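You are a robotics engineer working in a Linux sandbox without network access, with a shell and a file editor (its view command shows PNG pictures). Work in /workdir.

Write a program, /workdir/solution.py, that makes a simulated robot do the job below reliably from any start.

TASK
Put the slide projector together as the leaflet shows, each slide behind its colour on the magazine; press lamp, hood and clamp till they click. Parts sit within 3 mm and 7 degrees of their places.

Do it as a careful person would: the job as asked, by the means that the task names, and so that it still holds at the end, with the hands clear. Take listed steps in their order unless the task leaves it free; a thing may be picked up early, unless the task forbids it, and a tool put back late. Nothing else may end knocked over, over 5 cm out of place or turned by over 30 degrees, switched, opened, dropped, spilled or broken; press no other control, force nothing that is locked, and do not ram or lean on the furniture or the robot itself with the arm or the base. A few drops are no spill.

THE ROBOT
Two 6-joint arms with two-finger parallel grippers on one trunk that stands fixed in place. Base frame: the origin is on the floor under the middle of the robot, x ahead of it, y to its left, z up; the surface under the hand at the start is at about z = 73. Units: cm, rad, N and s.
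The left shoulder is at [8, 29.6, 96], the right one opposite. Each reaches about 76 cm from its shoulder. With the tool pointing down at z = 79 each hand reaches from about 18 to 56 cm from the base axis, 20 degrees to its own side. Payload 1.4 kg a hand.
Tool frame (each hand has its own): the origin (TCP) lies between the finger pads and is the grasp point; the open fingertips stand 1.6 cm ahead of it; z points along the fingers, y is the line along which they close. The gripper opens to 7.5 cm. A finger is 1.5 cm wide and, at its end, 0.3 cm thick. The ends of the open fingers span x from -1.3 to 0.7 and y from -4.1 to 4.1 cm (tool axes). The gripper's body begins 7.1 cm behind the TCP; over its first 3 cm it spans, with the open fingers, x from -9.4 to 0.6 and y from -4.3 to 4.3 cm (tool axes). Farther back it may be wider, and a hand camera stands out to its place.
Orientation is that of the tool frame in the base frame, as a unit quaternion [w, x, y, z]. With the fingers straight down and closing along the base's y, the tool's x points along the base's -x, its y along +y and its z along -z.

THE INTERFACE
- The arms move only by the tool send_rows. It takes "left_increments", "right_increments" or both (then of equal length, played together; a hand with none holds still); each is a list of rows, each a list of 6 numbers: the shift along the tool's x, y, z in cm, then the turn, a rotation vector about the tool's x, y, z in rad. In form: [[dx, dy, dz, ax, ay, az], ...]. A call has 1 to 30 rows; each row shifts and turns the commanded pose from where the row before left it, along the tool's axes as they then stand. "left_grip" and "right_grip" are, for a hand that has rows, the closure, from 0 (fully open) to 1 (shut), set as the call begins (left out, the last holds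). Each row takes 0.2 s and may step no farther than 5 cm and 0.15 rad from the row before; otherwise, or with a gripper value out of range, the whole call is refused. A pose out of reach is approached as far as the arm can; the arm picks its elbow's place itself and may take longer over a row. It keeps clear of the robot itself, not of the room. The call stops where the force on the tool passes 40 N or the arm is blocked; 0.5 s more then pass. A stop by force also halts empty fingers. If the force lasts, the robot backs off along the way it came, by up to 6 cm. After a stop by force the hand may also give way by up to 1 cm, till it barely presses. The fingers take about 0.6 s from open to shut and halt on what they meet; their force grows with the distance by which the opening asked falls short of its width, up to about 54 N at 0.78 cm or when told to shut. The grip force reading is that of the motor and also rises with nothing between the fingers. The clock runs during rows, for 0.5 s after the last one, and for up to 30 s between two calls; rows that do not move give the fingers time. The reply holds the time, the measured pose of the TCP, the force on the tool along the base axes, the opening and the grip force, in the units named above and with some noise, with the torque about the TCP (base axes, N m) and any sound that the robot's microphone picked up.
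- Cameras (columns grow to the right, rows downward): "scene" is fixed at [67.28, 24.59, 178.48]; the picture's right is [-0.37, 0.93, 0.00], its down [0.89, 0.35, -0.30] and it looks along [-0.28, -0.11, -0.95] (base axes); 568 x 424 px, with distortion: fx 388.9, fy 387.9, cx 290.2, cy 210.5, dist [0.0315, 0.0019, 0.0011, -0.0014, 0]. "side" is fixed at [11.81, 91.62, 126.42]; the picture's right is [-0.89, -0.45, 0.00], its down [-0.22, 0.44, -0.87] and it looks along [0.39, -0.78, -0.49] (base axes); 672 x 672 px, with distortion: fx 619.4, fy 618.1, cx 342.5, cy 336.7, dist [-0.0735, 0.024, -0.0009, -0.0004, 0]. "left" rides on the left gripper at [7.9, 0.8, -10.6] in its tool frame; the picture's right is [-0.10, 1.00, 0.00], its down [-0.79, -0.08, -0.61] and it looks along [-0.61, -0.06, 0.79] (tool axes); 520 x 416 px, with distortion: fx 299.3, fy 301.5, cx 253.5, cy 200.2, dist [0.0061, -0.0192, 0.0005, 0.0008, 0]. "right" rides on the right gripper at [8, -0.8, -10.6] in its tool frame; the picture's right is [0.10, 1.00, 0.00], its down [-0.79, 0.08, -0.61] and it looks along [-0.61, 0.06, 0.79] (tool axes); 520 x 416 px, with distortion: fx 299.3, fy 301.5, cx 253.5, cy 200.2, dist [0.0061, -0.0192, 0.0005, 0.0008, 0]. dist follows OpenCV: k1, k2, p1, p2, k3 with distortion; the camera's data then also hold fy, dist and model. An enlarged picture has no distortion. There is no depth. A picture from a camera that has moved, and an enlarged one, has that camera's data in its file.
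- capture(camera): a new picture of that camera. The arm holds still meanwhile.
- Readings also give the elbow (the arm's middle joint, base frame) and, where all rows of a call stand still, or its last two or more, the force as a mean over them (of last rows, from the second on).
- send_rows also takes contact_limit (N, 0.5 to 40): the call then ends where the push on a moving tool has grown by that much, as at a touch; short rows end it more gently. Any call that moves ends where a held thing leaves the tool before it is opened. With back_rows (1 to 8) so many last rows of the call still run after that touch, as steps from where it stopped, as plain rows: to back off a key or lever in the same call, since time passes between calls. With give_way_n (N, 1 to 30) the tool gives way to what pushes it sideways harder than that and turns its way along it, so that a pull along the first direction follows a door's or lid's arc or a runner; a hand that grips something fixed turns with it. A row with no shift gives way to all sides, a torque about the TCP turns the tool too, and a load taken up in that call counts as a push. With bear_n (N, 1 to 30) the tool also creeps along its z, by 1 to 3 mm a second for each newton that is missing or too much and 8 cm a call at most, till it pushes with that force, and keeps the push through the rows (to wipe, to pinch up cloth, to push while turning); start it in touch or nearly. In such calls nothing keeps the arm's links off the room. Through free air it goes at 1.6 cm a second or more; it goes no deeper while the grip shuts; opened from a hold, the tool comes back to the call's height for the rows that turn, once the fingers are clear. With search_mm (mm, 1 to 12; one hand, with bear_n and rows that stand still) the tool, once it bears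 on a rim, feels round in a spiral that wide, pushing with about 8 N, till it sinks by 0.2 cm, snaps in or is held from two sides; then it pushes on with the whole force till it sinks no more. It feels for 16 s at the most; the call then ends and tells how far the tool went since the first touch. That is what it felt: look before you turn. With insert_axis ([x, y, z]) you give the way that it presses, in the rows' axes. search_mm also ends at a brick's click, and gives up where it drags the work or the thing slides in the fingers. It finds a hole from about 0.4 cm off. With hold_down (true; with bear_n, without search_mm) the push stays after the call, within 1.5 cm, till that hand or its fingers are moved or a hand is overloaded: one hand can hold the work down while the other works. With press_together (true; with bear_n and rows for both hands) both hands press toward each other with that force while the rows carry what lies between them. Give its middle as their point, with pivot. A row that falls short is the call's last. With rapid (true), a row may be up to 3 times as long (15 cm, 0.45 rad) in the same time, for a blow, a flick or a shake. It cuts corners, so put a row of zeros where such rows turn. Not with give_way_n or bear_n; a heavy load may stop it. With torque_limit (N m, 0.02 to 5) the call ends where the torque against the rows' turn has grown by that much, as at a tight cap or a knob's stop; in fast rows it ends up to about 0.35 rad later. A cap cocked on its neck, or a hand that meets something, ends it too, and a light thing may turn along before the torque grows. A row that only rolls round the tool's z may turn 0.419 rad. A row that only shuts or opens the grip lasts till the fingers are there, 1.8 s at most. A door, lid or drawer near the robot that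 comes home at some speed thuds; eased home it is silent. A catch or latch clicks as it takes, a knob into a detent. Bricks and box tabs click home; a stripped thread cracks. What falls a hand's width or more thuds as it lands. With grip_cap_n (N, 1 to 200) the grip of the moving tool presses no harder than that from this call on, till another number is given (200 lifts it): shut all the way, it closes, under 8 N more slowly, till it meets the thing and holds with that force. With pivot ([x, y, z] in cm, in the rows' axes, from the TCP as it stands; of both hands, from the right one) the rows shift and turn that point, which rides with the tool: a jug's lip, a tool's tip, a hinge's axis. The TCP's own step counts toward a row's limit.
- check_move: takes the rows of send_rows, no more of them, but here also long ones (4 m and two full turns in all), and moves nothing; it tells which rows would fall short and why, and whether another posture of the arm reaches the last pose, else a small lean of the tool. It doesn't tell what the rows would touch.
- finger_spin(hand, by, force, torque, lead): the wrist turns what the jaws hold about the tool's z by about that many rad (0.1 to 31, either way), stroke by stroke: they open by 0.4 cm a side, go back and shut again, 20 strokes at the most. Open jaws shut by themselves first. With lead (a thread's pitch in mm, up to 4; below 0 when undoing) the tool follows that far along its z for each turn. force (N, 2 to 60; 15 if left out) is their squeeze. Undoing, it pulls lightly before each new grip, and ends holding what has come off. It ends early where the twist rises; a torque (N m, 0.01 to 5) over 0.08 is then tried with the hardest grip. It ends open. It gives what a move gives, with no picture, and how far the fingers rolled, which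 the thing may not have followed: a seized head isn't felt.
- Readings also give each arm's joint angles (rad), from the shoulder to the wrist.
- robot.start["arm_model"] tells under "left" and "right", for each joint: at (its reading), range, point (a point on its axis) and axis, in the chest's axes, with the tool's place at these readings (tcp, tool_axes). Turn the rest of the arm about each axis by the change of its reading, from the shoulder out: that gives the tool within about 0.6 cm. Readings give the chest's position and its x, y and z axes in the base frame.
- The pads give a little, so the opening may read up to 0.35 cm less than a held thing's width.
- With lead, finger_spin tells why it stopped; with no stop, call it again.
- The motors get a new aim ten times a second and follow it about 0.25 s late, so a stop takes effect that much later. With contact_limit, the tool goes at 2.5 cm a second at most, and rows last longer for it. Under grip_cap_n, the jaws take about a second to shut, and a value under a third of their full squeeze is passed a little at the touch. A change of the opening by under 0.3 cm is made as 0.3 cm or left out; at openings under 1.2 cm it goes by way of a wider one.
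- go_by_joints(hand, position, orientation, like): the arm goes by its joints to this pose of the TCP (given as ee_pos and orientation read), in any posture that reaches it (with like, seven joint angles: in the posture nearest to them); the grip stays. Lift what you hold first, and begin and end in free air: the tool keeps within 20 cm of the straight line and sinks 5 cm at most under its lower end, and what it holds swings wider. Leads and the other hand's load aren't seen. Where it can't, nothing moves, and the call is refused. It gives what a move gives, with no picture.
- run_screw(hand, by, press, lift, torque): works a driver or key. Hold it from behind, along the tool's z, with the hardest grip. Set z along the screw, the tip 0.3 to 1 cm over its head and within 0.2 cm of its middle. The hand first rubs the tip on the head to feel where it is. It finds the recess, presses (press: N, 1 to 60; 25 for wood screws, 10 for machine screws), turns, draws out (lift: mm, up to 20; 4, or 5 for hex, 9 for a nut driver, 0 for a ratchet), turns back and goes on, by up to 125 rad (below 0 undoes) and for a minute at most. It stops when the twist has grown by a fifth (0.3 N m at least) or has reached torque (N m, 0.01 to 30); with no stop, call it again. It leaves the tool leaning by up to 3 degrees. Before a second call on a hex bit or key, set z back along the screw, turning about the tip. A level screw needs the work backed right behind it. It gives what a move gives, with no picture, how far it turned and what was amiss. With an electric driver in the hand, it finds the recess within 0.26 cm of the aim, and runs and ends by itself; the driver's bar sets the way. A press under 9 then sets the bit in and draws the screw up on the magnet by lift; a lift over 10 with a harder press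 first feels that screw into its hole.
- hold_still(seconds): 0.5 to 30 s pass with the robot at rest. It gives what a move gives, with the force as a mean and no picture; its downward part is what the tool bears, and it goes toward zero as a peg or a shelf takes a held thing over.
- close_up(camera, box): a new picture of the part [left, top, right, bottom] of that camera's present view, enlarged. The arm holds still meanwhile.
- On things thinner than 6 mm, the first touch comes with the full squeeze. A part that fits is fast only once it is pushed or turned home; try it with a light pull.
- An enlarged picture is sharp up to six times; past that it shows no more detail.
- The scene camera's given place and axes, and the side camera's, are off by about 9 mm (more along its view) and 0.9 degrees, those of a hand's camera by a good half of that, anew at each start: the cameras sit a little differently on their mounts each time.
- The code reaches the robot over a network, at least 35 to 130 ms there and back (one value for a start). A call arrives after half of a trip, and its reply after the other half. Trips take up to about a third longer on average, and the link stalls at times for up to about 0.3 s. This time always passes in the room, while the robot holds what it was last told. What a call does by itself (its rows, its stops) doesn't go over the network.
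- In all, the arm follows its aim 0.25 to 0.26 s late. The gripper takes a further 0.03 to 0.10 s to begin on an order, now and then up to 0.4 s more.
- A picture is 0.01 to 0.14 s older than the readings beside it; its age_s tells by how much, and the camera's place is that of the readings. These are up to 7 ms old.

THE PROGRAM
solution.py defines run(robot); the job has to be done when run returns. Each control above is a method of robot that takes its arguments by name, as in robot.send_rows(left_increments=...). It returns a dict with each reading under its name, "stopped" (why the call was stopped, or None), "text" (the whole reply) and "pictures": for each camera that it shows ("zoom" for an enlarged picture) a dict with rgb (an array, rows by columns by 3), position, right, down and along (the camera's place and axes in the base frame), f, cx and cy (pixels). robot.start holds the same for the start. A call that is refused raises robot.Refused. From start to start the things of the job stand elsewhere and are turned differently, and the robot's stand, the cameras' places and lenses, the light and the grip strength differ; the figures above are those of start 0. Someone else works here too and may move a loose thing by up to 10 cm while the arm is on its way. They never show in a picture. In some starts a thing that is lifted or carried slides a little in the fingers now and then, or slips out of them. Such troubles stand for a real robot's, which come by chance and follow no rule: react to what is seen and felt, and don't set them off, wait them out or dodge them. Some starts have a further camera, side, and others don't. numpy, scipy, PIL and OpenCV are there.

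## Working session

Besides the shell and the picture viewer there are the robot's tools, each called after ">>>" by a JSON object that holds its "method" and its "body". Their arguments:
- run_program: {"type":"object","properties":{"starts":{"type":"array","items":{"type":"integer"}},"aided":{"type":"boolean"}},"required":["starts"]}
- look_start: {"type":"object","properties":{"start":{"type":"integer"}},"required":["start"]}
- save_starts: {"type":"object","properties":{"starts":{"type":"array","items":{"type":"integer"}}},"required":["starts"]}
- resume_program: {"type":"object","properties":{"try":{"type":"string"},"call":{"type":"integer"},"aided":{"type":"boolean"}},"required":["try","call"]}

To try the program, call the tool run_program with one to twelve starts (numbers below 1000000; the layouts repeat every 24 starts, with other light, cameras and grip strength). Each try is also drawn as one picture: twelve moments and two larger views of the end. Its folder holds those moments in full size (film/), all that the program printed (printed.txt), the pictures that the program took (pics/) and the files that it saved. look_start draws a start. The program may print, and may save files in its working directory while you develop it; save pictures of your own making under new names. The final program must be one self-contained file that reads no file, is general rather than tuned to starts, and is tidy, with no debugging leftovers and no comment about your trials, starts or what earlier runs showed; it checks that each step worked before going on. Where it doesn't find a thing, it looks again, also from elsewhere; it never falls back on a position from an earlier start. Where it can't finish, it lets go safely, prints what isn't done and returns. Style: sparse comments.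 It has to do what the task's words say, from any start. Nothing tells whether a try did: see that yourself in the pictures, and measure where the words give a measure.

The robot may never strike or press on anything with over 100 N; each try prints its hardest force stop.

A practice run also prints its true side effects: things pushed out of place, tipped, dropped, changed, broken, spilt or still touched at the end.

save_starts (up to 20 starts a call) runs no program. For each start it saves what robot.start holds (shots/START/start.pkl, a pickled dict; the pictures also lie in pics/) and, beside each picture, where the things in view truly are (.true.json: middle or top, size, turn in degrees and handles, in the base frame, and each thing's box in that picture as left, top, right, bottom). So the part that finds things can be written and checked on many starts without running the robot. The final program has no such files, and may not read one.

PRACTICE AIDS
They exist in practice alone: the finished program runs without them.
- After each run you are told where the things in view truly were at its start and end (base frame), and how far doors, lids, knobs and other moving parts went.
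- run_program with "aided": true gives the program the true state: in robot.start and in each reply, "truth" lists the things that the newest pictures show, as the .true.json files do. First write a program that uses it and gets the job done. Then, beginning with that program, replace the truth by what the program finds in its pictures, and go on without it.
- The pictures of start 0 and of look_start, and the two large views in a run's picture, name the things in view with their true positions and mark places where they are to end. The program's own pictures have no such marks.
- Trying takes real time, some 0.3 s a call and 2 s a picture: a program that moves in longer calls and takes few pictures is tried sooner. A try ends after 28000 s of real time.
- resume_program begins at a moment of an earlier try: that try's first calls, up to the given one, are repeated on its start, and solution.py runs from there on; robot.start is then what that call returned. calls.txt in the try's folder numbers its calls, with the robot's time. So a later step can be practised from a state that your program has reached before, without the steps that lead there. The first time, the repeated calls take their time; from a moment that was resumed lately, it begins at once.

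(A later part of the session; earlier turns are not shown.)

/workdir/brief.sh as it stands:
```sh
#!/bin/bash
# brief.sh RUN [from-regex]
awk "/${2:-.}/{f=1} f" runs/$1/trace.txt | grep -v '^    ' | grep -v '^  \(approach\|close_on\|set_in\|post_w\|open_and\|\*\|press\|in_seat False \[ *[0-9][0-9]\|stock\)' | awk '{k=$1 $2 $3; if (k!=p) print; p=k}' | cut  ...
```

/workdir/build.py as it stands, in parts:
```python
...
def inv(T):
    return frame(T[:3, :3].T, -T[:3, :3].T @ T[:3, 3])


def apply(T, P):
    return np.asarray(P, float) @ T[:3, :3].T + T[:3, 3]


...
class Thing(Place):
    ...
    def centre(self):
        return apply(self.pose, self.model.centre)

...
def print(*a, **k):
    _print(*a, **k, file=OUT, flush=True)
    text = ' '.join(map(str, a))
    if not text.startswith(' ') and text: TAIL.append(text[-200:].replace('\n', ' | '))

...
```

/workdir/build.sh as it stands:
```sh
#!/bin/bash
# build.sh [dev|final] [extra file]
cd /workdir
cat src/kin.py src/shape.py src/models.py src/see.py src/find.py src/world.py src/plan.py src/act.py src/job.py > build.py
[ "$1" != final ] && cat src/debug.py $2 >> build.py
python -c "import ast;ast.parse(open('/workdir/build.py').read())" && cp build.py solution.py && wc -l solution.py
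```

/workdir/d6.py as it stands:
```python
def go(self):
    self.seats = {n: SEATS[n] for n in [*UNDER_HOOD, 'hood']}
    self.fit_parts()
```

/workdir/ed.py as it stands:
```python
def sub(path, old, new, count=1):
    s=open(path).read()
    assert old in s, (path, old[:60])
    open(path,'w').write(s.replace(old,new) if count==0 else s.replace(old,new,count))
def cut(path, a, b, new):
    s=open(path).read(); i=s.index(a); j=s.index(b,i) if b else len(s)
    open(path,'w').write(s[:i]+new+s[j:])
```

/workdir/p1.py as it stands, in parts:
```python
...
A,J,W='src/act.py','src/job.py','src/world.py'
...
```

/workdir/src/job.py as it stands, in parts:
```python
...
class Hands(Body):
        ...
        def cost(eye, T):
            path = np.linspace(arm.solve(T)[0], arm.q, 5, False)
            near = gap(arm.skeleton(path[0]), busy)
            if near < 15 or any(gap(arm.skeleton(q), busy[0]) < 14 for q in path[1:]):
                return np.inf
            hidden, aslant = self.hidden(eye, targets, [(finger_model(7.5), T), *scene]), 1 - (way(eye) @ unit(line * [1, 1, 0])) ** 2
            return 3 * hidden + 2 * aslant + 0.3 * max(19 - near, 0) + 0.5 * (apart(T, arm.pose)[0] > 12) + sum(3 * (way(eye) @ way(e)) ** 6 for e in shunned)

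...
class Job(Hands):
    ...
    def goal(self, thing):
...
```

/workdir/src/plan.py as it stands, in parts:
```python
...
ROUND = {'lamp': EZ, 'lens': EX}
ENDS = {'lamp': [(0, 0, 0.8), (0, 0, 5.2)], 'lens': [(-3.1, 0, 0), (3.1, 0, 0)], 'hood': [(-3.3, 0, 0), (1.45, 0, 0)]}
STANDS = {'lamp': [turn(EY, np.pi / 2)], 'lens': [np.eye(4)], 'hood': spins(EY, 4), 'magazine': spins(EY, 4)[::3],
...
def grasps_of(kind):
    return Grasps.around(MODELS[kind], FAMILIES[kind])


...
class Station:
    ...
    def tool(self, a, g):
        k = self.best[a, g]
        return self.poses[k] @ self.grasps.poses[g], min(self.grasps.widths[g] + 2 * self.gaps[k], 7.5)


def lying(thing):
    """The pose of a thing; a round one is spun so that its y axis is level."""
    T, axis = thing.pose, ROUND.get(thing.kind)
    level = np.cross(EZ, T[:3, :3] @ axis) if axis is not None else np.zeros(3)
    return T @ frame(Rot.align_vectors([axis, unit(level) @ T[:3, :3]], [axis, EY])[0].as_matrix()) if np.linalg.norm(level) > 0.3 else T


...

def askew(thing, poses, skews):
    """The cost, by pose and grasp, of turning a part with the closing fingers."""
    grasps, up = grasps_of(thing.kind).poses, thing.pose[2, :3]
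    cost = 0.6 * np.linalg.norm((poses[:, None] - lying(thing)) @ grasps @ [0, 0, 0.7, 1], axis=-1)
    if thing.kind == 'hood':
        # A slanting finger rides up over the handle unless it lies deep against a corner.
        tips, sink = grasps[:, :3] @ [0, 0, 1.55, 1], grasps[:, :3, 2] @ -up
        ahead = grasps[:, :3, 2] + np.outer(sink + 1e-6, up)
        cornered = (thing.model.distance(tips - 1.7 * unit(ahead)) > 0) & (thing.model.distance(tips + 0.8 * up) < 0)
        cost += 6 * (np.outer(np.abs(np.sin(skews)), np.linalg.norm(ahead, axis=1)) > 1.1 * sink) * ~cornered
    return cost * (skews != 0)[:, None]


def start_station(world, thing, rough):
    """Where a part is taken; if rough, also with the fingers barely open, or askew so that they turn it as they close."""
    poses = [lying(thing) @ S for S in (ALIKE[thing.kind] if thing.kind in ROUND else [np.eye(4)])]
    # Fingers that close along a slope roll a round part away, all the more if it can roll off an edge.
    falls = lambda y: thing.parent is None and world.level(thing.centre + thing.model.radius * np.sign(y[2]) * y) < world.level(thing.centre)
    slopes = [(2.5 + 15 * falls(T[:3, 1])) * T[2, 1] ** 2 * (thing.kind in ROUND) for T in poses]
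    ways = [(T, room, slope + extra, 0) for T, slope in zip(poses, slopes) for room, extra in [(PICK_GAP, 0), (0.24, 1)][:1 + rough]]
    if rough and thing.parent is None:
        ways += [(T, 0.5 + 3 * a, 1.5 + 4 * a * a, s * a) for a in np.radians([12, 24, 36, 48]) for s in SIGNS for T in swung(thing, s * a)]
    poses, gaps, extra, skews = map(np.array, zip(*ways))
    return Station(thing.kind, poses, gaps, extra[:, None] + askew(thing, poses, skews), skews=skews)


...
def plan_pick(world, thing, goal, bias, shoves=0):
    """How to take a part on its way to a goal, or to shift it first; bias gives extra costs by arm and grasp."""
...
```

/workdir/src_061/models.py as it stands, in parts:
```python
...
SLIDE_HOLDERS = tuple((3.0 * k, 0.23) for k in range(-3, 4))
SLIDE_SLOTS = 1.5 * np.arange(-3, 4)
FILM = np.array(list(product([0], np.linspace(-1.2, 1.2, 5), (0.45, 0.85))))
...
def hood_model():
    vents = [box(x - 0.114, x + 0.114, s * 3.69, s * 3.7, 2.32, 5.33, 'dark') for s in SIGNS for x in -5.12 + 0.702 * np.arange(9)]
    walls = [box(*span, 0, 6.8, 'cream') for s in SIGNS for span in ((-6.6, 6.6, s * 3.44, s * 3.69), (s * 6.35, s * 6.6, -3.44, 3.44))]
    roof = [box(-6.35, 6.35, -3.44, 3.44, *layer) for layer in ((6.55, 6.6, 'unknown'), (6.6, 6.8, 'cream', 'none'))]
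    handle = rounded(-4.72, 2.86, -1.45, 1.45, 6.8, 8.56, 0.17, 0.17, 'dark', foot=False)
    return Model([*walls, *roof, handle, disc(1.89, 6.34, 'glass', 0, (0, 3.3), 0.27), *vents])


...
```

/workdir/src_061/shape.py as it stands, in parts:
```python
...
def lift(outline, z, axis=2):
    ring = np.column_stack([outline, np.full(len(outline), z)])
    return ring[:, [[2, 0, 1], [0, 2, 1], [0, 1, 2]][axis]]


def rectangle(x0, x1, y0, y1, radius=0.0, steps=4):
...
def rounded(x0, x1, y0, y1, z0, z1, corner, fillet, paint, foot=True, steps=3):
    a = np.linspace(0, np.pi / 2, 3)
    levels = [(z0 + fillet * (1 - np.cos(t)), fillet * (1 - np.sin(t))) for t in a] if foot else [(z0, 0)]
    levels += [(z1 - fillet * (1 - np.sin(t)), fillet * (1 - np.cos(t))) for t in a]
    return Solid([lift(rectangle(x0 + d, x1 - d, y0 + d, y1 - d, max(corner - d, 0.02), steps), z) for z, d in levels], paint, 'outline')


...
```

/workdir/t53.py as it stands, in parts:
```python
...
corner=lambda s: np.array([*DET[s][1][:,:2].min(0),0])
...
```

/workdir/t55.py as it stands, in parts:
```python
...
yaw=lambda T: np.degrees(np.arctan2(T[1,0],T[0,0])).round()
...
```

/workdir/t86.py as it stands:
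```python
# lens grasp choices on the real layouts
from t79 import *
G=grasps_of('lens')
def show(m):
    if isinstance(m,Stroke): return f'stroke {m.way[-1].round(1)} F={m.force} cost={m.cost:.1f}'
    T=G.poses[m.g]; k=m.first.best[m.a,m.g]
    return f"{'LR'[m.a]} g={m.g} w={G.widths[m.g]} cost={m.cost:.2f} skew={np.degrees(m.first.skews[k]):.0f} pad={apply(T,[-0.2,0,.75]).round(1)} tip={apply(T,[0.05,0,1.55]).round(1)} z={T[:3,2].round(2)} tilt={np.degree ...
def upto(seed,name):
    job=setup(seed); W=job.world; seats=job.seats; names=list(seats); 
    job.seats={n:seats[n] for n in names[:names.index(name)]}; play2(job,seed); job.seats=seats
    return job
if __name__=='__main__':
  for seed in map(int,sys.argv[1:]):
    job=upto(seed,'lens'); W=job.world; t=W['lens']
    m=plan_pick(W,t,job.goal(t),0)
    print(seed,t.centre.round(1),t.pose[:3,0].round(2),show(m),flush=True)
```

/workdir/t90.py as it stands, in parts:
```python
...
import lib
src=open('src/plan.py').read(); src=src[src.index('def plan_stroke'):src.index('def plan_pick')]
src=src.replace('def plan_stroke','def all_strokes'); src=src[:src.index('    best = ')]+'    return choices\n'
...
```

```bash
cd /workdir && export OMP_NUM_THREADS=1 OPENBLAS_NUM_THREADS=1 && sed -n 37,54p src/shape.py && python - <<'E'
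from ed import *
cut('src/plan.py','def askew(','def start_station','''def askew(thing, poses, skews):
    """The cost, by pose and grasp, of turning a part with the closing fingers."""
    grasps = grasps_of(thing.kind).poses
    travel = np.linalg.norm((poses[:, None] - lying(thing)) @ grasps @ [0, 0, 0.7, 1], axis=-1)
    if thing.kind == 'hood':
        # The fingers have to be astride the handle, and a slanting one rides up over it unless it lies against a corner.
        T = poses[:, None] @ grasps
        corners = (apply(thing.pose, lift(rectangle(*HANDLE), 8.1)) - T[..., None, :3, 3]) @ T[..., :3, :3]
        passed = corners[..., 2] < 0.5
        cornered = (passed.sum(-1) > 1) & (passed & (np.abs(corners[..., 0]) < 0.7)).any(-1)
        rides = np.abs(np.sin(skews))[:, None] * np.linalg.norm(T[..., :2, 2], axis=-1) > -1.1 * T[..., 2, 2]
        travel += 10 * (rides & ~cornered) + 15 * (travel > 0.8)
    return 0.6 * travel * (skews != 0)[:, None]


''')
sub('src/plan.py',"'hood': [(-3.3, 0, 0), (1.45, 0, 0)]}","'hood': [(-1.6, 0, 0), (1.4, 0, 0)]}")
sub('src/models.py','rounded(-4.72, 2.86, -1.45, 1.45, 6.8','rounded(*HANDLE, 6.8')
sub('src/models.py','SLIDE_SLOTS = ','HANDLE = (-4.72, 2.86, -1.45, 1.45)\nSLIDE_SLOTS = ')
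E
cat > t92.py <<'E'
from t86 import *
from t55 import yaw
for seed in map(int,sys.argv[1:]):
  job=upto(seed,'hood'); W=job.world; t=W['hood']
  m=plan_pick(W,t,job.goal(t),0,9)
  if isinstance(m,Stroke): print(seed,'stroke'); continue
  st=m.first; G=st.grasps
  c=st.cost[m.a]+G.costs
  print(seed,t.centre.round(1),yaw(t.pose),'cost',round(m.cost,1),'direct',m.second.holder is not None)
  for g in [m.g,*np.argsort(c)[:3]]:
    T,op=st.tool(m.a,g)
    print('   ',g,round(c[g],2),np.degrees(st.skews[st.best[m.a,g]]).round(),'tilt',np.degrees(np.arccos(-T[2,2])).round(),'tip in hood',apply(inv(t.pose)@T,[0.05,0,1.55]).round(2),'grasp tip',apply(G.poses[g],[0.05,0,1.55]).round(2),flush=True)
E
(python t92.py 16 18 42 > v/a.txt 2>&1 &); python t92.py 21 23 40 47; sleep 5; cat v/a.txt
```

```text
def lift(outline, z, axis=2):
    ring = np.column_stack([outline, np.full(len(outline), z)])
    return ring[:, [[2, 0, 1], [0, 2, 1], [0, 1, 2]][axis]]


def rectangle(x0, x1, y0, y1, radius=0.0, steps=4):
    (x0, x1), (y0, y1) = sorted((x0, x1)), sorted((y0, y1))
    if not radius:
        return np.array([[x1, y1], [x0, y1], [x0, y0], [x1, y0]])
    a = np.linspace(0, np.pi / 2, steps)
    corners = rectangle(x0 + radius, x1 - radius, y0 + radius, y1 - radius)
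    return np.vstack([c + radius * np.column_stack([np.cos(a + k * np.pi / 2), np.sin(a + k * np.pi / 2)]) for k, c in enumerate(corners)])


def circle(radius, centre=(0, 0), n=24):
    a = np.arange(n) * 2 * np.pi / n
    return radius * np.column_stack([np.cos(a), np.sin(a)]) + centre

21 [62.  28.5 78.4] -103.0 cost 4.2 direct True
    90 3.96 36.0 tilt 37.0 tip in hood [-1.22  0.28  7.57] grasp tip [-1.11  0.    7.57]
    150 2.52 -12.0 tilt 38.0 tip in hood [-1.16  0.25  7.57] grasp tip [-1.19  0.    7.57]
    189 2.56 -12.0 tilt 38.0 tip in hood [ 0.31 -0.06  7.57] grasp tip [0.31 0.   7.57]
    228 2.7 -12.0 tilt 38.0 tip in hood [ 1.52 -0.02  7.57] grasp tip [1.51 0.   7.57]
23 [66.5 38.1 77.9] 93.0 cost 5.9 direct True
    446 5.03 36.0 tilt 60.0 tip in hood [-2.02 -0.34  7.83] grasp tip [-2.19  0.    7.83]
    630 4.22 -24.0 tilt 68.0 tip in hood [ 2.48 -0.48  7.88] grasp tip [2.62 0.   7.88]
    203 4.28 -24.0 tilt 68.0 tip in hood [ 2.68 -0.57  7.52] grasp tip [2.84 0.   7.51]
    164 4.4 -24.0 tilt 68.0 tip in hood [ 1.49 -0.66  7.52] grasp tip [1.64 0.   7.51]
40 [65.4 31.5 78. ] -98.0 cost 9.0 direct False
    516 4.81 -36.0 tilt 52.0 tip in hood [-0.33  0.42  7.84] grasp tip [-0.86  0.    7.78]
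    154 4.38 -24.0 tilt 67.0 tip in hood [-0.81  0.43  7.58] grasp tip [-1.14  0.    7.51]
    518 4.5 -24.0 tilt 67.0 tip in hood [-0.58  0.34  7.93] grasp tip [-0.92  0.    7.88]
    115 4.52 -24.0 tilt 67.0 tip in hood [-2.    0.95  7.67] grasp tip [-2.44  0.    7.51]
47 [66.5 38.1 77.9] 93.0 cost 5.9 direct True
    446 5.03 36.0 tilt 60.0 tip in hood [-2.02 -0.34  7.83] grasp tip [-2.19  0.    7.83]
    630 4.22 -24.0 tilt 68.0 tip in hood [ 2.48 -0.48  7.88] grasp tip [2.62 0.   7.88]
    203 4.28 -24.0 tilt 68.0 tip in hood [ 2.68 -0.57  7.52] grasp tip [2.84 0.   7.51]
    164 4.4 -24.0 tilt 68.0 tip in hood [ 1.49 -0.66  7.52] grasp tip [1.64 0.   7.51]
16 [65.4 31.5 78. ] -98.0 cost 9.0 direct False
    516 4.81 -36.0 tilt 52.0 tip in hood [-0.33  0.42  7.84] grasp tip [-0.86  0.    7.78]
    154 4.38 -24.0 tilt 67.0 tip in hood [-0.81  0.43  7.58] grasp tip [-1.14  0.    7.51]
    518 4.5 -24.0 tilt 67.0 tip in hood [-0.58  0.34  7.93] grasp tip [-0.92  0.    7.88]
    115 4.52 -24.0 tilt 67.0 tip in hood [-2.    0.95  7.67] grasp tip [-2.44  0.    7.51]
18 [70.7 46.2 77.4] 103.0 cost 8.8 direct True
    631 7.31 -48.0 tilt 60.0 tip in hood [ 2.1  -0.81  7.84] grasp tip [2.59 0.   7.83]
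    86 6.18 -48.0 tilt 68.0 tip in hood [-1.39 -0.25  7.52] grasp tip [-1.16  0.    7.51]
    418 6.35 -48.0 tilt 68.0 tip in hood [-1.55 -0.08  7.88] grasp tip [-1.38  0.    7.88]
    419 6.59 -48.0 tilt 60.0 tip in hood [-1.57 -0.06  7.83] grasp tip [-1.41  0.    7.83]
```

```bash
cd /workdir && export OMP_NUM_THREADS=1 OPENBLAS_NUM_THREADS=1 && python - <<'E'
from ed import *
sub('src/plan.py',"(passed.sum(-1) > 1)","(passed.sum(-1) == 2)")
E
(python t92.py 18 1 5 > v/a.txt 2>&1 &); python t92.py 22 0 13 ; sleep 5; cat v/a.txt; python resume.py 061_start306 200 d6.py
```

```text
22 [74.3 30.9 77.8] 42.0 cost 2.5 direct True
    8 1.52 0.0 tilt 60.0 tip in hood [-3.53  0.    7.43] grasp tip [-3.53  0.    7.43]
    8 1.52 0.0 tilt 60.0 tip in hood [-3.53  0.    7.43] grasp tip [-3.53  0.    7.43]
    275 1.6 0.0 tilt 60.0 tip in hood [-3.71  0.    7.83] grasp tip [-3.71  0.    7.83]
    47 1.61 0.0 tilt 67.0 tip in hood [-2.36  0.    7.51] grasp tip [-2.36  0.    7.51]
0 [58.5 47.8 78.3] -93.0 cost 1.4 direct True
    109 1.04 0.0 tilt 30.0 tip in hood [-2.42 -0.    7.48] grasp tip [-2.42  0.    7.48]
    189 0.77 0.0 tilt 38.0 tip in hood [ 0.31 -0.    7.57] grasp tip [0.31 0.   7.57]
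    150 0.82 0.0 tilt 38.0 tip in hood [-1.19 -0.    7.57] grasp tip [-1.19  0.    7.57]
    228 0.82 0.0 tilt 38.0 tip in hood [ 1.51 -0.    7.57] grasp tip [1.51 0.   7.57]
13 [65.6 23.1 78.3] 2.0 cost 0.8 direct True
    54 0.67 0.0 tilt 30.0 tip in hood [-2.82 -0.    7.23] grasp tip [-2.82  0.    7.23]
    54 0.67 0.0 tilt 30.0 tip in hood [-2.82 -0.    7.23] grasp tip [-2.82  0.    7.23]
    15 0.68 0.0 tilt 30.0 tip in hood [-3.92 -0.    7.23] grasp tip [-3.92  0.    7.23]
    93 0.75 0.0 tilt 30.0 tip in hood [-1.62 -0.    7.23] grasp tip [-1.62  0.    7.23]
18 [70.7 46.2 77.4] 103.0 cost 11.0 direct False
    86 6.18 -48.0 tilt 68.0 tip in hood [-1.39 -0.25  7.52] grasp tip [-1.16  0.    7.51]
    86 6.18 -48.0 tilt 68.0 tip in hood [-1.39 -0.25  7.52] grasp tip [-1.16  0.    7.51]
    418 6.35 -48.0 tilt 68.0 tip in hood [-1.55 -0.08  7.88] grasp tip [-1.38  0.    7.88]
    419 6.59 -48.0 tilt 60.0 tip in hood [-1.57 -0.06  7.83] grasp tip [-1.41  0.    7.83]
1 [59.4 36.3 78. ] -87.0 cost 3.0 direct True
    146 2.78 -24.0 tilt 22.0 tip in hood [-0.94  0.43  7.41] grasp tip [-1.04  0.    7.41]
    224 2.66 -24.0 tilt 22.0 tip in hood [ 1.65 -0.09  7.41] grasp tip [1.66 0.   7.41]
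    226 2.69 -24.0 tilt 30.0 tip in hood [ 1.58 -0.06  7.48] grasp tip [1.58 0.   7.48]
    187 2.69 -24.0 tilt 30.0 tip in hood [0.48 0.43 7.48] grasp tip [0.38 0.   7.48]
5 [76.2 38.5 77.7] -128.0 cost 14.2 direct False
    658 4.37 -24.0 tilt 58.0 tip in hood [ 2.05 -0.09  7.81] grasp tip [1.81 0.   7.83]
    232 4.09 -12.0 tilt 65.0 tip in hood [1.68 0.02 7.51] grasp tip [1.56 0.   7.51]
    659 4.1 -24.0 tilt 65.0 tip in hood [ 2.03 -0.08  7.86] grasp tip [1.78 0.   7.88]
    589 4.14 -24.0 tilt 65.0 tip in hood [0.93 0.4  7.9 ] grasp tip [0.58 0.   7.88]
tip [-1.41  0.    7.83]
2872 solution.py
```

>>> {"method": "resume_program", "body": {"try": "061_start306", "call": 200}}

```text
start 306: the program ran to its end; ended at 677 s after 108 calls; force stops 0; side effects: none; picture: runs/064_start306/film.png
truly, at the start (base frame, cm): slide projector middle [54.3, 16.0, 77.8], turned -92.0 degrees; lamp mirror middle [45.3, 51.1, 76.3], turned -87.0 degrees; condenser middle [59.8, 40.7, 76.3], turned 156.0 degrees; heat filter middle [46.0, 36.1, 76.3], turned -87.0 degrees; condenser middle [55.2, 58.7, 73.7], turned -128.0 degrees; projection lens middle [67.2, -3.8, 76.0], turned 114.0 degrees; slide magazine middle [52.6, -11.9, 75.1], turned -96.0 degrees; green slide middle [42.7, -10.6, 76.3], turned -96.0 degrees; red slide middle [43.6, -1.7, 76.3], turned -96.0 degrees; white slide middle [41.8, -19.6, 76.3], turned -96.0 degrees; blue slide middle [42.4, -13.6, 76.3], turned -96.0 degrees; yellow slide middle [43.0, -7.6, 76.3], turned -96.0 degrees; purple slide middle [42.1, -16.6, 76.3], turned -96.0 degrees; orange slide middle [43.3, -4.6, 76.3], turned -96.0 degrees; projector lamp middle [52.1, 35.1, 74.9], turned -16.0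 degrees; lamp hood middle [70.4, 46.1, 78.1], turned 103.0 degrees
truly, at the end (base frame, cm): slide projector middle [45.1, 15.1, 77.8], turned -90.0 degrees; lamp mirror middle [49.1, 26.1, 79.3], turned -90.0 degrees; condenser middle [49.1, 20.1, 79.3], turned 90.0 degrees; heat filter middle [49.1, 17.9, 79.3], turned -91.0 degrees; condenser middle [49.0, 15.7, 79.3], turned 89.0 degrees; projection lens middle [67.2, -3.8, 76.0], turned 114.0 degrees; slide magazine middle [52.6, -11.9, 75.1], turned -96.0 degrees; green slide middle [42.7, -10.6, 76.3], turned -96.0 degrees; red slide middle [43.6, -1.7, 76.3], turned -96.0 degrees; white slide middle [41.8, -19.6, 76.3], turned -96.0 degrees; blue slide middle [42.4, -13.6, 76.3], turned -96.0 degrees; yellow slide middle [43.0, -7.6, 76.3], turned -96.0 degrees; purple slide middle [42.1, -16.6, 76.3], turned -96.0 degrees; orange slide middle [43.3, -4.6, 76.3], turned -96.0 degrees; projector lamp middle [49.1, 23.2, 79.0], turned -151.0 degrees; lamp hood middle [49.1, 20.9, 80.3], turned -90.0 degrees
the hood has been turned, for a better hold
the hood is not where it was
found missing []
Not done: lens, clamp, magazine, red, orange, yellow, green, blue, purple, white
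cpu 32 calls 108
```

```bash
cd /workdir && head -70 runs/064_start306/trace.txt | cut -c1-200; ./brief.sh 064_start306
```

```text
 == hood (call 0, t=0)
  in_seat False [ 33.16   2.15 167.47] [-31.09  25.3    0.84]
  plan_pick L g=87 w=2.90 cost=8.12 skew=-48 tilts 60>60  1.8s
  approach (call 0)
  plan_pick L g=87 w=2.90 cost=8.12 skew=-48 tilts 60>60  0.8s
    #1 t=427.8 l n=15 [68.9, 41.74, 86.22] F[-1.7, -0.5, 0.2] op=7.45/0.1 
    #2 t=431.0 l n=12 [48.02, 39.6, 99.51] F[-2.0, 0.4, -2.1] op=7.45/0.0 
    @3 l   optics tr 0.87/154/c0 d=0.11,0.1;  *hood 0.78/616/c1 d=0.03,0.0
  plan_pick L g=87 w=2.90 cost=7.62 skew=-48 tilts 60>60  0.8s
  close_on (call 3)
    #4 t=435.3 l n=12 [68.89, 42.11, 86.08] F[-2.7, 0.8, 0.1] op=7.45/0.0 
    #5 t=439.1 l n=16 [69.48, 42.84, 83.71] F[-0.1, 0.6, -0.8] op=7.45/0.0 
    @6 l  *hood 0.83/633/c0 d=0.08,0.1
    #7 t=444.2 l n=20 [70.36, 43.98, 81.58] F[-4.8, 0.1, 0.7] op=7.45/0.1 
    #8 t=446.6 l n=2 [70.33, 44.15, 81.87] F[-0.3, -0.7, 0.1] op=2.99/28.3 
  open_and_leave (call 8)
    #9 t=447.4 l n=1 [70.31, 44.22, 81.85] F[-2.4, 0.5, 0.0] op=2.99/28.6 
    #10 t=448.6 l n=2 [70.33, 44.14, 81.89] F[0.2, -0.2, 0.2] op=3.68/0.2 
    #11 t=452.3 l n=15 [69.91, 43.45, 83.64] F[-2.4, -0.9, 0.3] op=3.68/0.1 
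    #12 t=453.7 l n=4 [68.95, 42.24, 85.88] F[-1.0, 0.7, -0.8] op=3.68/0.1 
the hood has been turned, for a better hold
  in_seat False [ 33.76   2.13 148.67] [-31.01  26.33   0.86]
  plan_pick L g=8 w=2.90 cost=6.65 skew=0 tilts 60>60 via [61.  48.  73.8] up [0. 0. 1.] 1.4s
  approach (call 12)
  plan_pick L g=8 w=2.90 cost=6.65 skew=0 tilts 60>60 via [61.  48.  73.8] up [0. 0. 1.] 1.2s
    #13 t=457.8 l n=3 [67.69, 39.96, 85.57] F[-4.6, -0.1, -0.4] op=3.97/0.0 
    #14 t=460.8 l n=12 [49.05, 39.73, 99.5] F[2.0, 0.9, 0.4] op=7.48/0.0 
    @15 l   optics tr 0.87/158/c0 d=0.12,0.2;  *hood 0.80/670/c15 d=1.68,7.3
the hood is not where it was
    #16 t=465.1 l n=16 [13.75, 59.58, 100.89] F[0.4, 0.0, 0.8] op=7.48/0.0 
    #17 t=470.4 r n=23 [14.19, -59.85, 100.75] F[0.1, -0.6, 0.1] op=7.51/0.1 
  stock @24
  *slide tra 0.70/439/c0 d=0.02,0.0
  *optics tr 0.68/485/c1 d=0.04,0.0
  *projector 0.49/900/c0 d=0.01,0.0
found missing []
  in_seat False [ 35.7    2.39 144.01] [-32.41  27.21   0.62]
  plan_pick L g=7 w=2.90 cost=7.01 skew=0 tilts 64>68 via [59.  50.  73.8] up [0. 0. 1.] 1.1s
  approach (call 24)
  plan_pick L g=7 w=2.90 cost=7.01 skew=0 tilts 64>68 via [59.  50.  73.8] up [0. 0. 1.] 1.1s
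    #25 t=487.4 l n=22 [69.28, 41.51, 87.51] F[-2.2, 0.7, 0.0] op=3.97/0.0 
    #26 t=489.9 l n=9 [59.27, 38.69, 87.02] F[2.4, 0.5, 0.4] op=7.48/0.1 
    @27 l   optics tr 0.83/157/c0 d=0.15,0.2;  *hood 0.72/592/c1 d=0.09,0.2
  plan_pick L g=7 w=2.90 cost=6.49 skew=0 tilts 64>68 via [59.  50.  73.8] up [0. 0. 1.] 1.1s
  close_on (call 27)
    #28 t=493.8 l n=9 [69.26, 41.72, 87.77] F[-2.4, -0.1, 0.5] op=3.97/0.0 
    #29 t=497.9 l n=17 [69.85, 42.34, 84.11] F[4.4, 0.9, -1.6] op=3.97/0.1 
    @30 l  *hood 0.68/202/c3 d=0.10,0.4
    #31 t=502.9 l n=20 [70.58, 43.75, 81.82] F[-1.2, 1.0, 0.5] op=3.97/0.0 
    #32 t=504.3 l n=2 [70.57, 43.75, 81.83] F[0.2, 0.6, -0.3] op=2.96/30.1 
    #33 t=505.9 l n=5 [70.32, 43.73, 83.3] F[-0.6, 0.4, -1.8] op=2.96/29.7 
    #34 t=508.6 l n=9 [68.11, 43.57, 93.23] F[-3.7, -0.4, -2.0] op=2.96/29.6 
    @35 l  *hood 0.60/177/c0 d=0.09,0.6
  plan_place L g=0 w=2.96 cost=4.91 skew=0 tilts 0>67 via [59.  50.  73.8] up [0. 0. 1.] 1.1s
  set_in (call 35)
    #36 t=512.8 l n=11 [53.82, 48.51, 91.5] F[1.0, -0.4, -1.5] op=2.96/30.6 
  post_witness (call 36)
    #37 t=519.5 r n=30 [42.51, 17.98, 92.81] F[0.6, 0.5, 0.8] op=7.51/0.0 
    #38 t=521.0 r n=4 [38.73, 21.94, 92.51] F[0.0, 0.1, -0.7] op=7.51/0.0 
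  witness ok
    @39 l  *hood 0.63/177/c0 d=0.02,0.1
    @40 r   optics tr 0.72/249/c0 d=0.23,0.2;  *hood 0.77/686/c1 d=0.16,0.3
    #41 t=523.8 l n=7 [53.93, 48.76, 83.05] F[0.0, -0.1, 0.3] op=2.96/29.7 
    #42 t=527.4 l n=15 [53.84, 48.78, 81.78] F[-0.1, 0.5, -1.5] op=2.96/29.7 
    @43 l  *hood 0.69/177/c0 d=0.00,0.0
    @44 r   optics tr 0.57/387/c0 d=0.03,0.1;  *hood 0.80/664/c0 d=0.05,0.2
    #45 t=531.7 l n=15 [54.26, 48.7, 82.36] F[0.0, -0.2, -1.6] op=2.96/30.0 
    #46 t=535.0 l n=13 [54.57, 49.03, 81.42] F[0.5, -0.4, -0.4] op=2.96/29.8 
    feel left [0.25 0.12 0.52]
  open_and_leave (call 46)
 == hood (call 0, t=0)
  plan_pick L g=87 w=2.90 cost=8.12 skew=-48 tilts 60>60  1.8s
the hood has been turned, for a better hold
  plan_pick L g=8 w=2.90 cost=6.65 skew=0 tilts 60>60 via [61.  48.  73.8] up [0. 0. 1.] 1.4s
the hood is not where it was
found missing []
  plan_pick L g=7 w=2.90 cost=7.01 skew=0 tilts 64>68 via [59.  50.  73.8] up [0. 0. 1.] 1.1s
  plan_place L g=0 w=2.96 cost=4.91 skew=0 tilts 0>67 via [59.  50.  73.8] up [0. 0. 1.] 1.1s
  witness ok
  plan_pick L g=56 w=2.90 cost=0.72 skew=0 tilts 24>22  0.0s
  plan_place L g=0 w=2.96 cost=0.27 skew=0 tilts 0>23  0.0s
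  witness ok
  in_seat True [0.06 0.14 0.27] [-5.75  3.99  3.14]
  witness ok
  clicked True
  in_seat True [0.09 0.03 0.34] [-5.8   4.02  3.03]
  finish (call 106)
Not done: lens, clamp, magazine, red, orange, yellow, green, blue, purple, white
cpu 32 calls 108
```

```bash
cd /workdir; grep -n -B14 -A6 "held up" runs/061_start301/trace.txt | cut -c1-220; echo; grep -n -B8 -A12 "is not where" runs/061_start309/trace.txt | cut -c1-220
```

```text
414-  in_seat True [0.02 0.02 0.25] [8.98 4.02 6.28]
415- == clamp (call 289, t=599.7)
416-  in_seat False [ 43.58   5.54 103.36] [ -3.24 -36.48   1.62]
417-  plan_pick R g=2012 w=0.63 cost=10.17 skew=0 tilts 40>30 via [ 63.92 -28.41  75.  ] up [-1.  0.  0.] 4.6s
418-  approach (call 289)
419-  plan_pick R g=2012 w=0.63 cost=10.17 skew=0 tilts 40>30 via [ 63.92 -28.41  75.  ] up [-1.  0.  0.] 4.4s
420-    #290 t=613.9 r n=17 [60.12, -41.7, 86.08] F[1.9, -0.9, 0.5] op=3.98/0.0 
421-    @291 l   magazine 0.70/825/c1 d=0.02,0.1;   slide tra 0.71/356/c0 d=0.01,0.0;  *clamp 0.60/186/c1 d=0.07,0.5
422-  plan_pick R g=2012 w=0.63 cost=9.68 skew=0 tilts 40>30 via [ 63.92 -28.41  75.  ] up [-1.  0.  0.] 3.4s
423-  close_on (call 291)
424-    #292 t=622.4 r n=20 [60.61, -41.35, 77.8] F[-3.6, 1.3, 1.2] op=1.5/0.0 
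425-    @293 r   slide tra 0.57/615/c0 d=0.11,0.1;   magazine 0.56/271/c1 d=0.05,0.1;   projector 0.71/39/c1 d=0.08,0.2;  *clamp 0.65/216/c1 d=0.06,0.4
426-    #294 t=627.3 r n=20 [62.09, -41.37, 77.08] F[-0.1, -1.2, 4.9] op=1.5/0.0 
427-    #295 t=628.5 r n=3 [62.1, -41.45, 77.21] F[-4.7, 1.3, 0.7] op=1.5/0.1 
428:the right arm was held up
429-    #296 t=629.2 r n=1 [62.12, -41.37, 77.23] F[-0.1, -0.1, 0.6] op=1.5/0.1 
430-    #297 t=632.0 r n=11 [60.73, -42.26, 84.48] F[0.5, 0.1, -0.2] op=1.5/0.1 
431-    #298 t=636.6 l n=20 [14.13, 59.69, 100.96] F[1.4, 1.8, 0.3] op=7.44/0.1 
432-    #299 t=641.3 r n=20 [14.7, -59.49, 100.99] F[0.5, -1.9, 0.7] op=1.5/0.0 
433-  stock @306
434-  *slide tra 0.73/570/c0 d=0.01,0.0

425- == lens (call 309, t=695.0)
426-  in_seat False [18.61  3.02  2.33] [24.29 14.58  3.27]
427-  plan_pick R g=195 w=3.82 cost=0.72 skew=0 tilts 22>22  0.5s
428-  approach (call 309)
429-  plan_pick R g=195 w=3.82 cost=0.72 skew=0 tilts 22>22  0.4s
430-    #310 t=702.4 l n=23 [16.03, 58.17, 100.99] F[1.4, 0.4, 1.9] op=3.0/0.0 
431-    #311 t=706.7 r n=18 [58.6, -24.07, 85.96] F[-1.3, -0.3, -0.8] op=4.66/0.0 
432-    @312 r   projector 0.65/346/c22 d=1.06,0.9;   slide tra 0.80/265/c3 d=1.29,0.7;   magazine 0.51/446/c2 d=1.07,4.1;  *lens 0.64/297/c2 d=0.09,0.9
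433:the lens is not where it was
434-    #313 t=713.2 r n=25 [13.72, -63.04, 100.57] F[0.5, -0.3, -0.2] op=4.66/0.2 
435-  stock @320
436-  *slide tra 0.68/527/c1 d=1.27,0.6
437-  *optics tr 0.80/509/c2 d=0.04,0.0
438-  *projector 0.59/780/c18 d=0.97,0.5
439-found slide tray[ 48.  -27.5  74.6] red[ 37.6 -18.4  76.3] orange[ 37.6 -21.4  76.3] yellow[ 37.6 -24.4  76.3] green[ 37.5 -27.4  76.3] blue[ 37.5 -30.4  76.3] purple[ 37.5 -33.4  76.3] white[ 37.5 -36.4  76.3] lens[
440-  in_seat False [18.62  3.03  2.21] [24.38 14.47  3.26]
441-  plan_pick R g=195 w=3.82 cost=0.71 skew=0 tilts 23>23  0.4s
442-  approach (call 320)
443-  plan_pick R g=195 w=3.82 cost=0.71 skew=0 tilts 23>23  0.4s
444-    #321 t=724.8 r n=25 [58.66, -24.49, 86.11] F[-1.1, -0.1, -0.6] op=4.66/0.0 
445-    @322 r   projector 0.67/333/c20 d=1.05,1.0;   slide tra 0.79/271/c4 d=1.44,1.0;   magazine 0.59/508/c29 d=1.33,1.3;  *lens 0.64/319/c1 d=0.07,0.2
--
542-  in_seat True [0.02 0.01 0.98] [8.44 3.97 5.31]
543- == magazine (call 391, t=864.1)
544-  in_seat False [27.69  1.54  2.3 ] [27.26  3.96  1.5 ]
545-  plan_pick R g=354 w=5.67 cost=0.65 skew=0 tilts 15>15  0.2s
546-  approach (call 391)
547-  plan_pick R g=354 w=5.67 cost=0.65 skew=0 tilts 15>15  0.1s
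548-    #392 t=868.1 r n=11 [47.58, -31.37, 86.75] F[0.5, 0.2, 0.5] op=6.6/0.0 
549-    @393 r   slide tra 0.57/498/c3 d=0.30,0.2;   projector 0.72/196/c1 d=0.06,0.1;  *magazine 0.63/835/c8 d=1.27,0.4
550:the magazine is not where it was
551-    #394 t=872.7 l n=17 [15.98, 58.11, 100.94] F[0.3, 0.0, -1.2] op=7.45/0.1 
552-    #395 t=878.4 r n=25 [13.16, -62.85, 101.46] F[1.2, -0.3, 0.4] op=6.6/0.1 
553-  stock @402
554-  *slide tra 0.68/581/c1 d=0.10,0.1
555-  *optics tr 0.80/512/c1 d=0.02,0.0
556-  *projector 0.58/677/c0 d=0.02,0.0
557-found missing []
558-  in_seat False [28.66  2.25  2.31] [28.05  4.65  0.77]
559-  plan_pick R g=354 w=5.67 cost=0.65 skew=0 tilts 15>15  0.1s
560-  approach (call 402)
561-  plan_pick R g=354 w=5.67 cost=0.65 skew=0 tilts 15>15  0.1s
562-    #403 t=889.1 r n=25 [48.37, -32.34, 86.26] F[-2.1, 0.0, -1.0] op=6.6/0.0 
563-    @404 r   slide tra 0.61/471/c1 d=0.09,0.2;   projector 0.75/145/c1 d=0.02,0.0;  *magazine 0.62/798/c1 d=0.04,0.1
564-  plan_pick R g=354 w=5.67 cost=0.15 skew=0 tilts 15>15  0.1s
565-  close_on (call 404)
566-    #405 t=894.3 r n=19 [48.4, -31.8, 79.47] F[-0.3, -0.5, 0.2] op=6.6/0.0 
567-    @406 r   slide tra 0.54/348/c1 d=0.09,0.1;   projector 0.58/52/c0 d=0.04,0.1;  *magazine!! 0.07/718/c1 d=0.00,0.0
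568:the magazine is not where it was
569-    #407 t=895.8 r n=1 [48.37, -31.86, 79.46] F[-0.7, -0.3, 0.3] op=6.6/0.1 
570-    #408 t=898.2 r n=9 [48.28, -32.55, 85.55] F[-0.9, -0.8, -0.6] op=6.6/0.0 
571-  search (call 408)
572-    #409 t=901.3 r n=12 [43.2, -30.25, 88.71] F[0.4, 0.0, -0.7] op=7.5/0.0 
573-    @410 r   slide tra 0.65/507/c2 d=0.26,0.3;   projector 0.64/53/c0 d=0.01,0.0;
574-  in_seat False [25.56  2.18  2.43] [23.39  7.52  0.82]
575-  plan_pick R g=354 w=5.67 cost=0.65 skew=0 tilts 15>15  0.1s
576-  approach (call 410)
577-  plan_pick R g=274 w=5.67 cost=0.99 skew=0 tilts 15>15  0.1s
578-    #411 t=907.8 r n=12 [51.2, -25.66, 86.39] F[-0.8, 0.0, -0.1] op=6.52/0.1 
579-    @412 r   slide tra 0.62/521/c0 d=0.05,0.1;   projector 0.65/278/c1 d=0.04,0.1;  *magazine 0.63/833/c0 d=0.04,0.5
580-  plan_pick R g=274 w=5.67 cost=0.49 skew=0 tilts 15>15  0.1s
```

```bash
cd /workdir && ./build.sh dev && rm -rf src_065 && cp -r src src_065
```

```text
2849 solution.py
```

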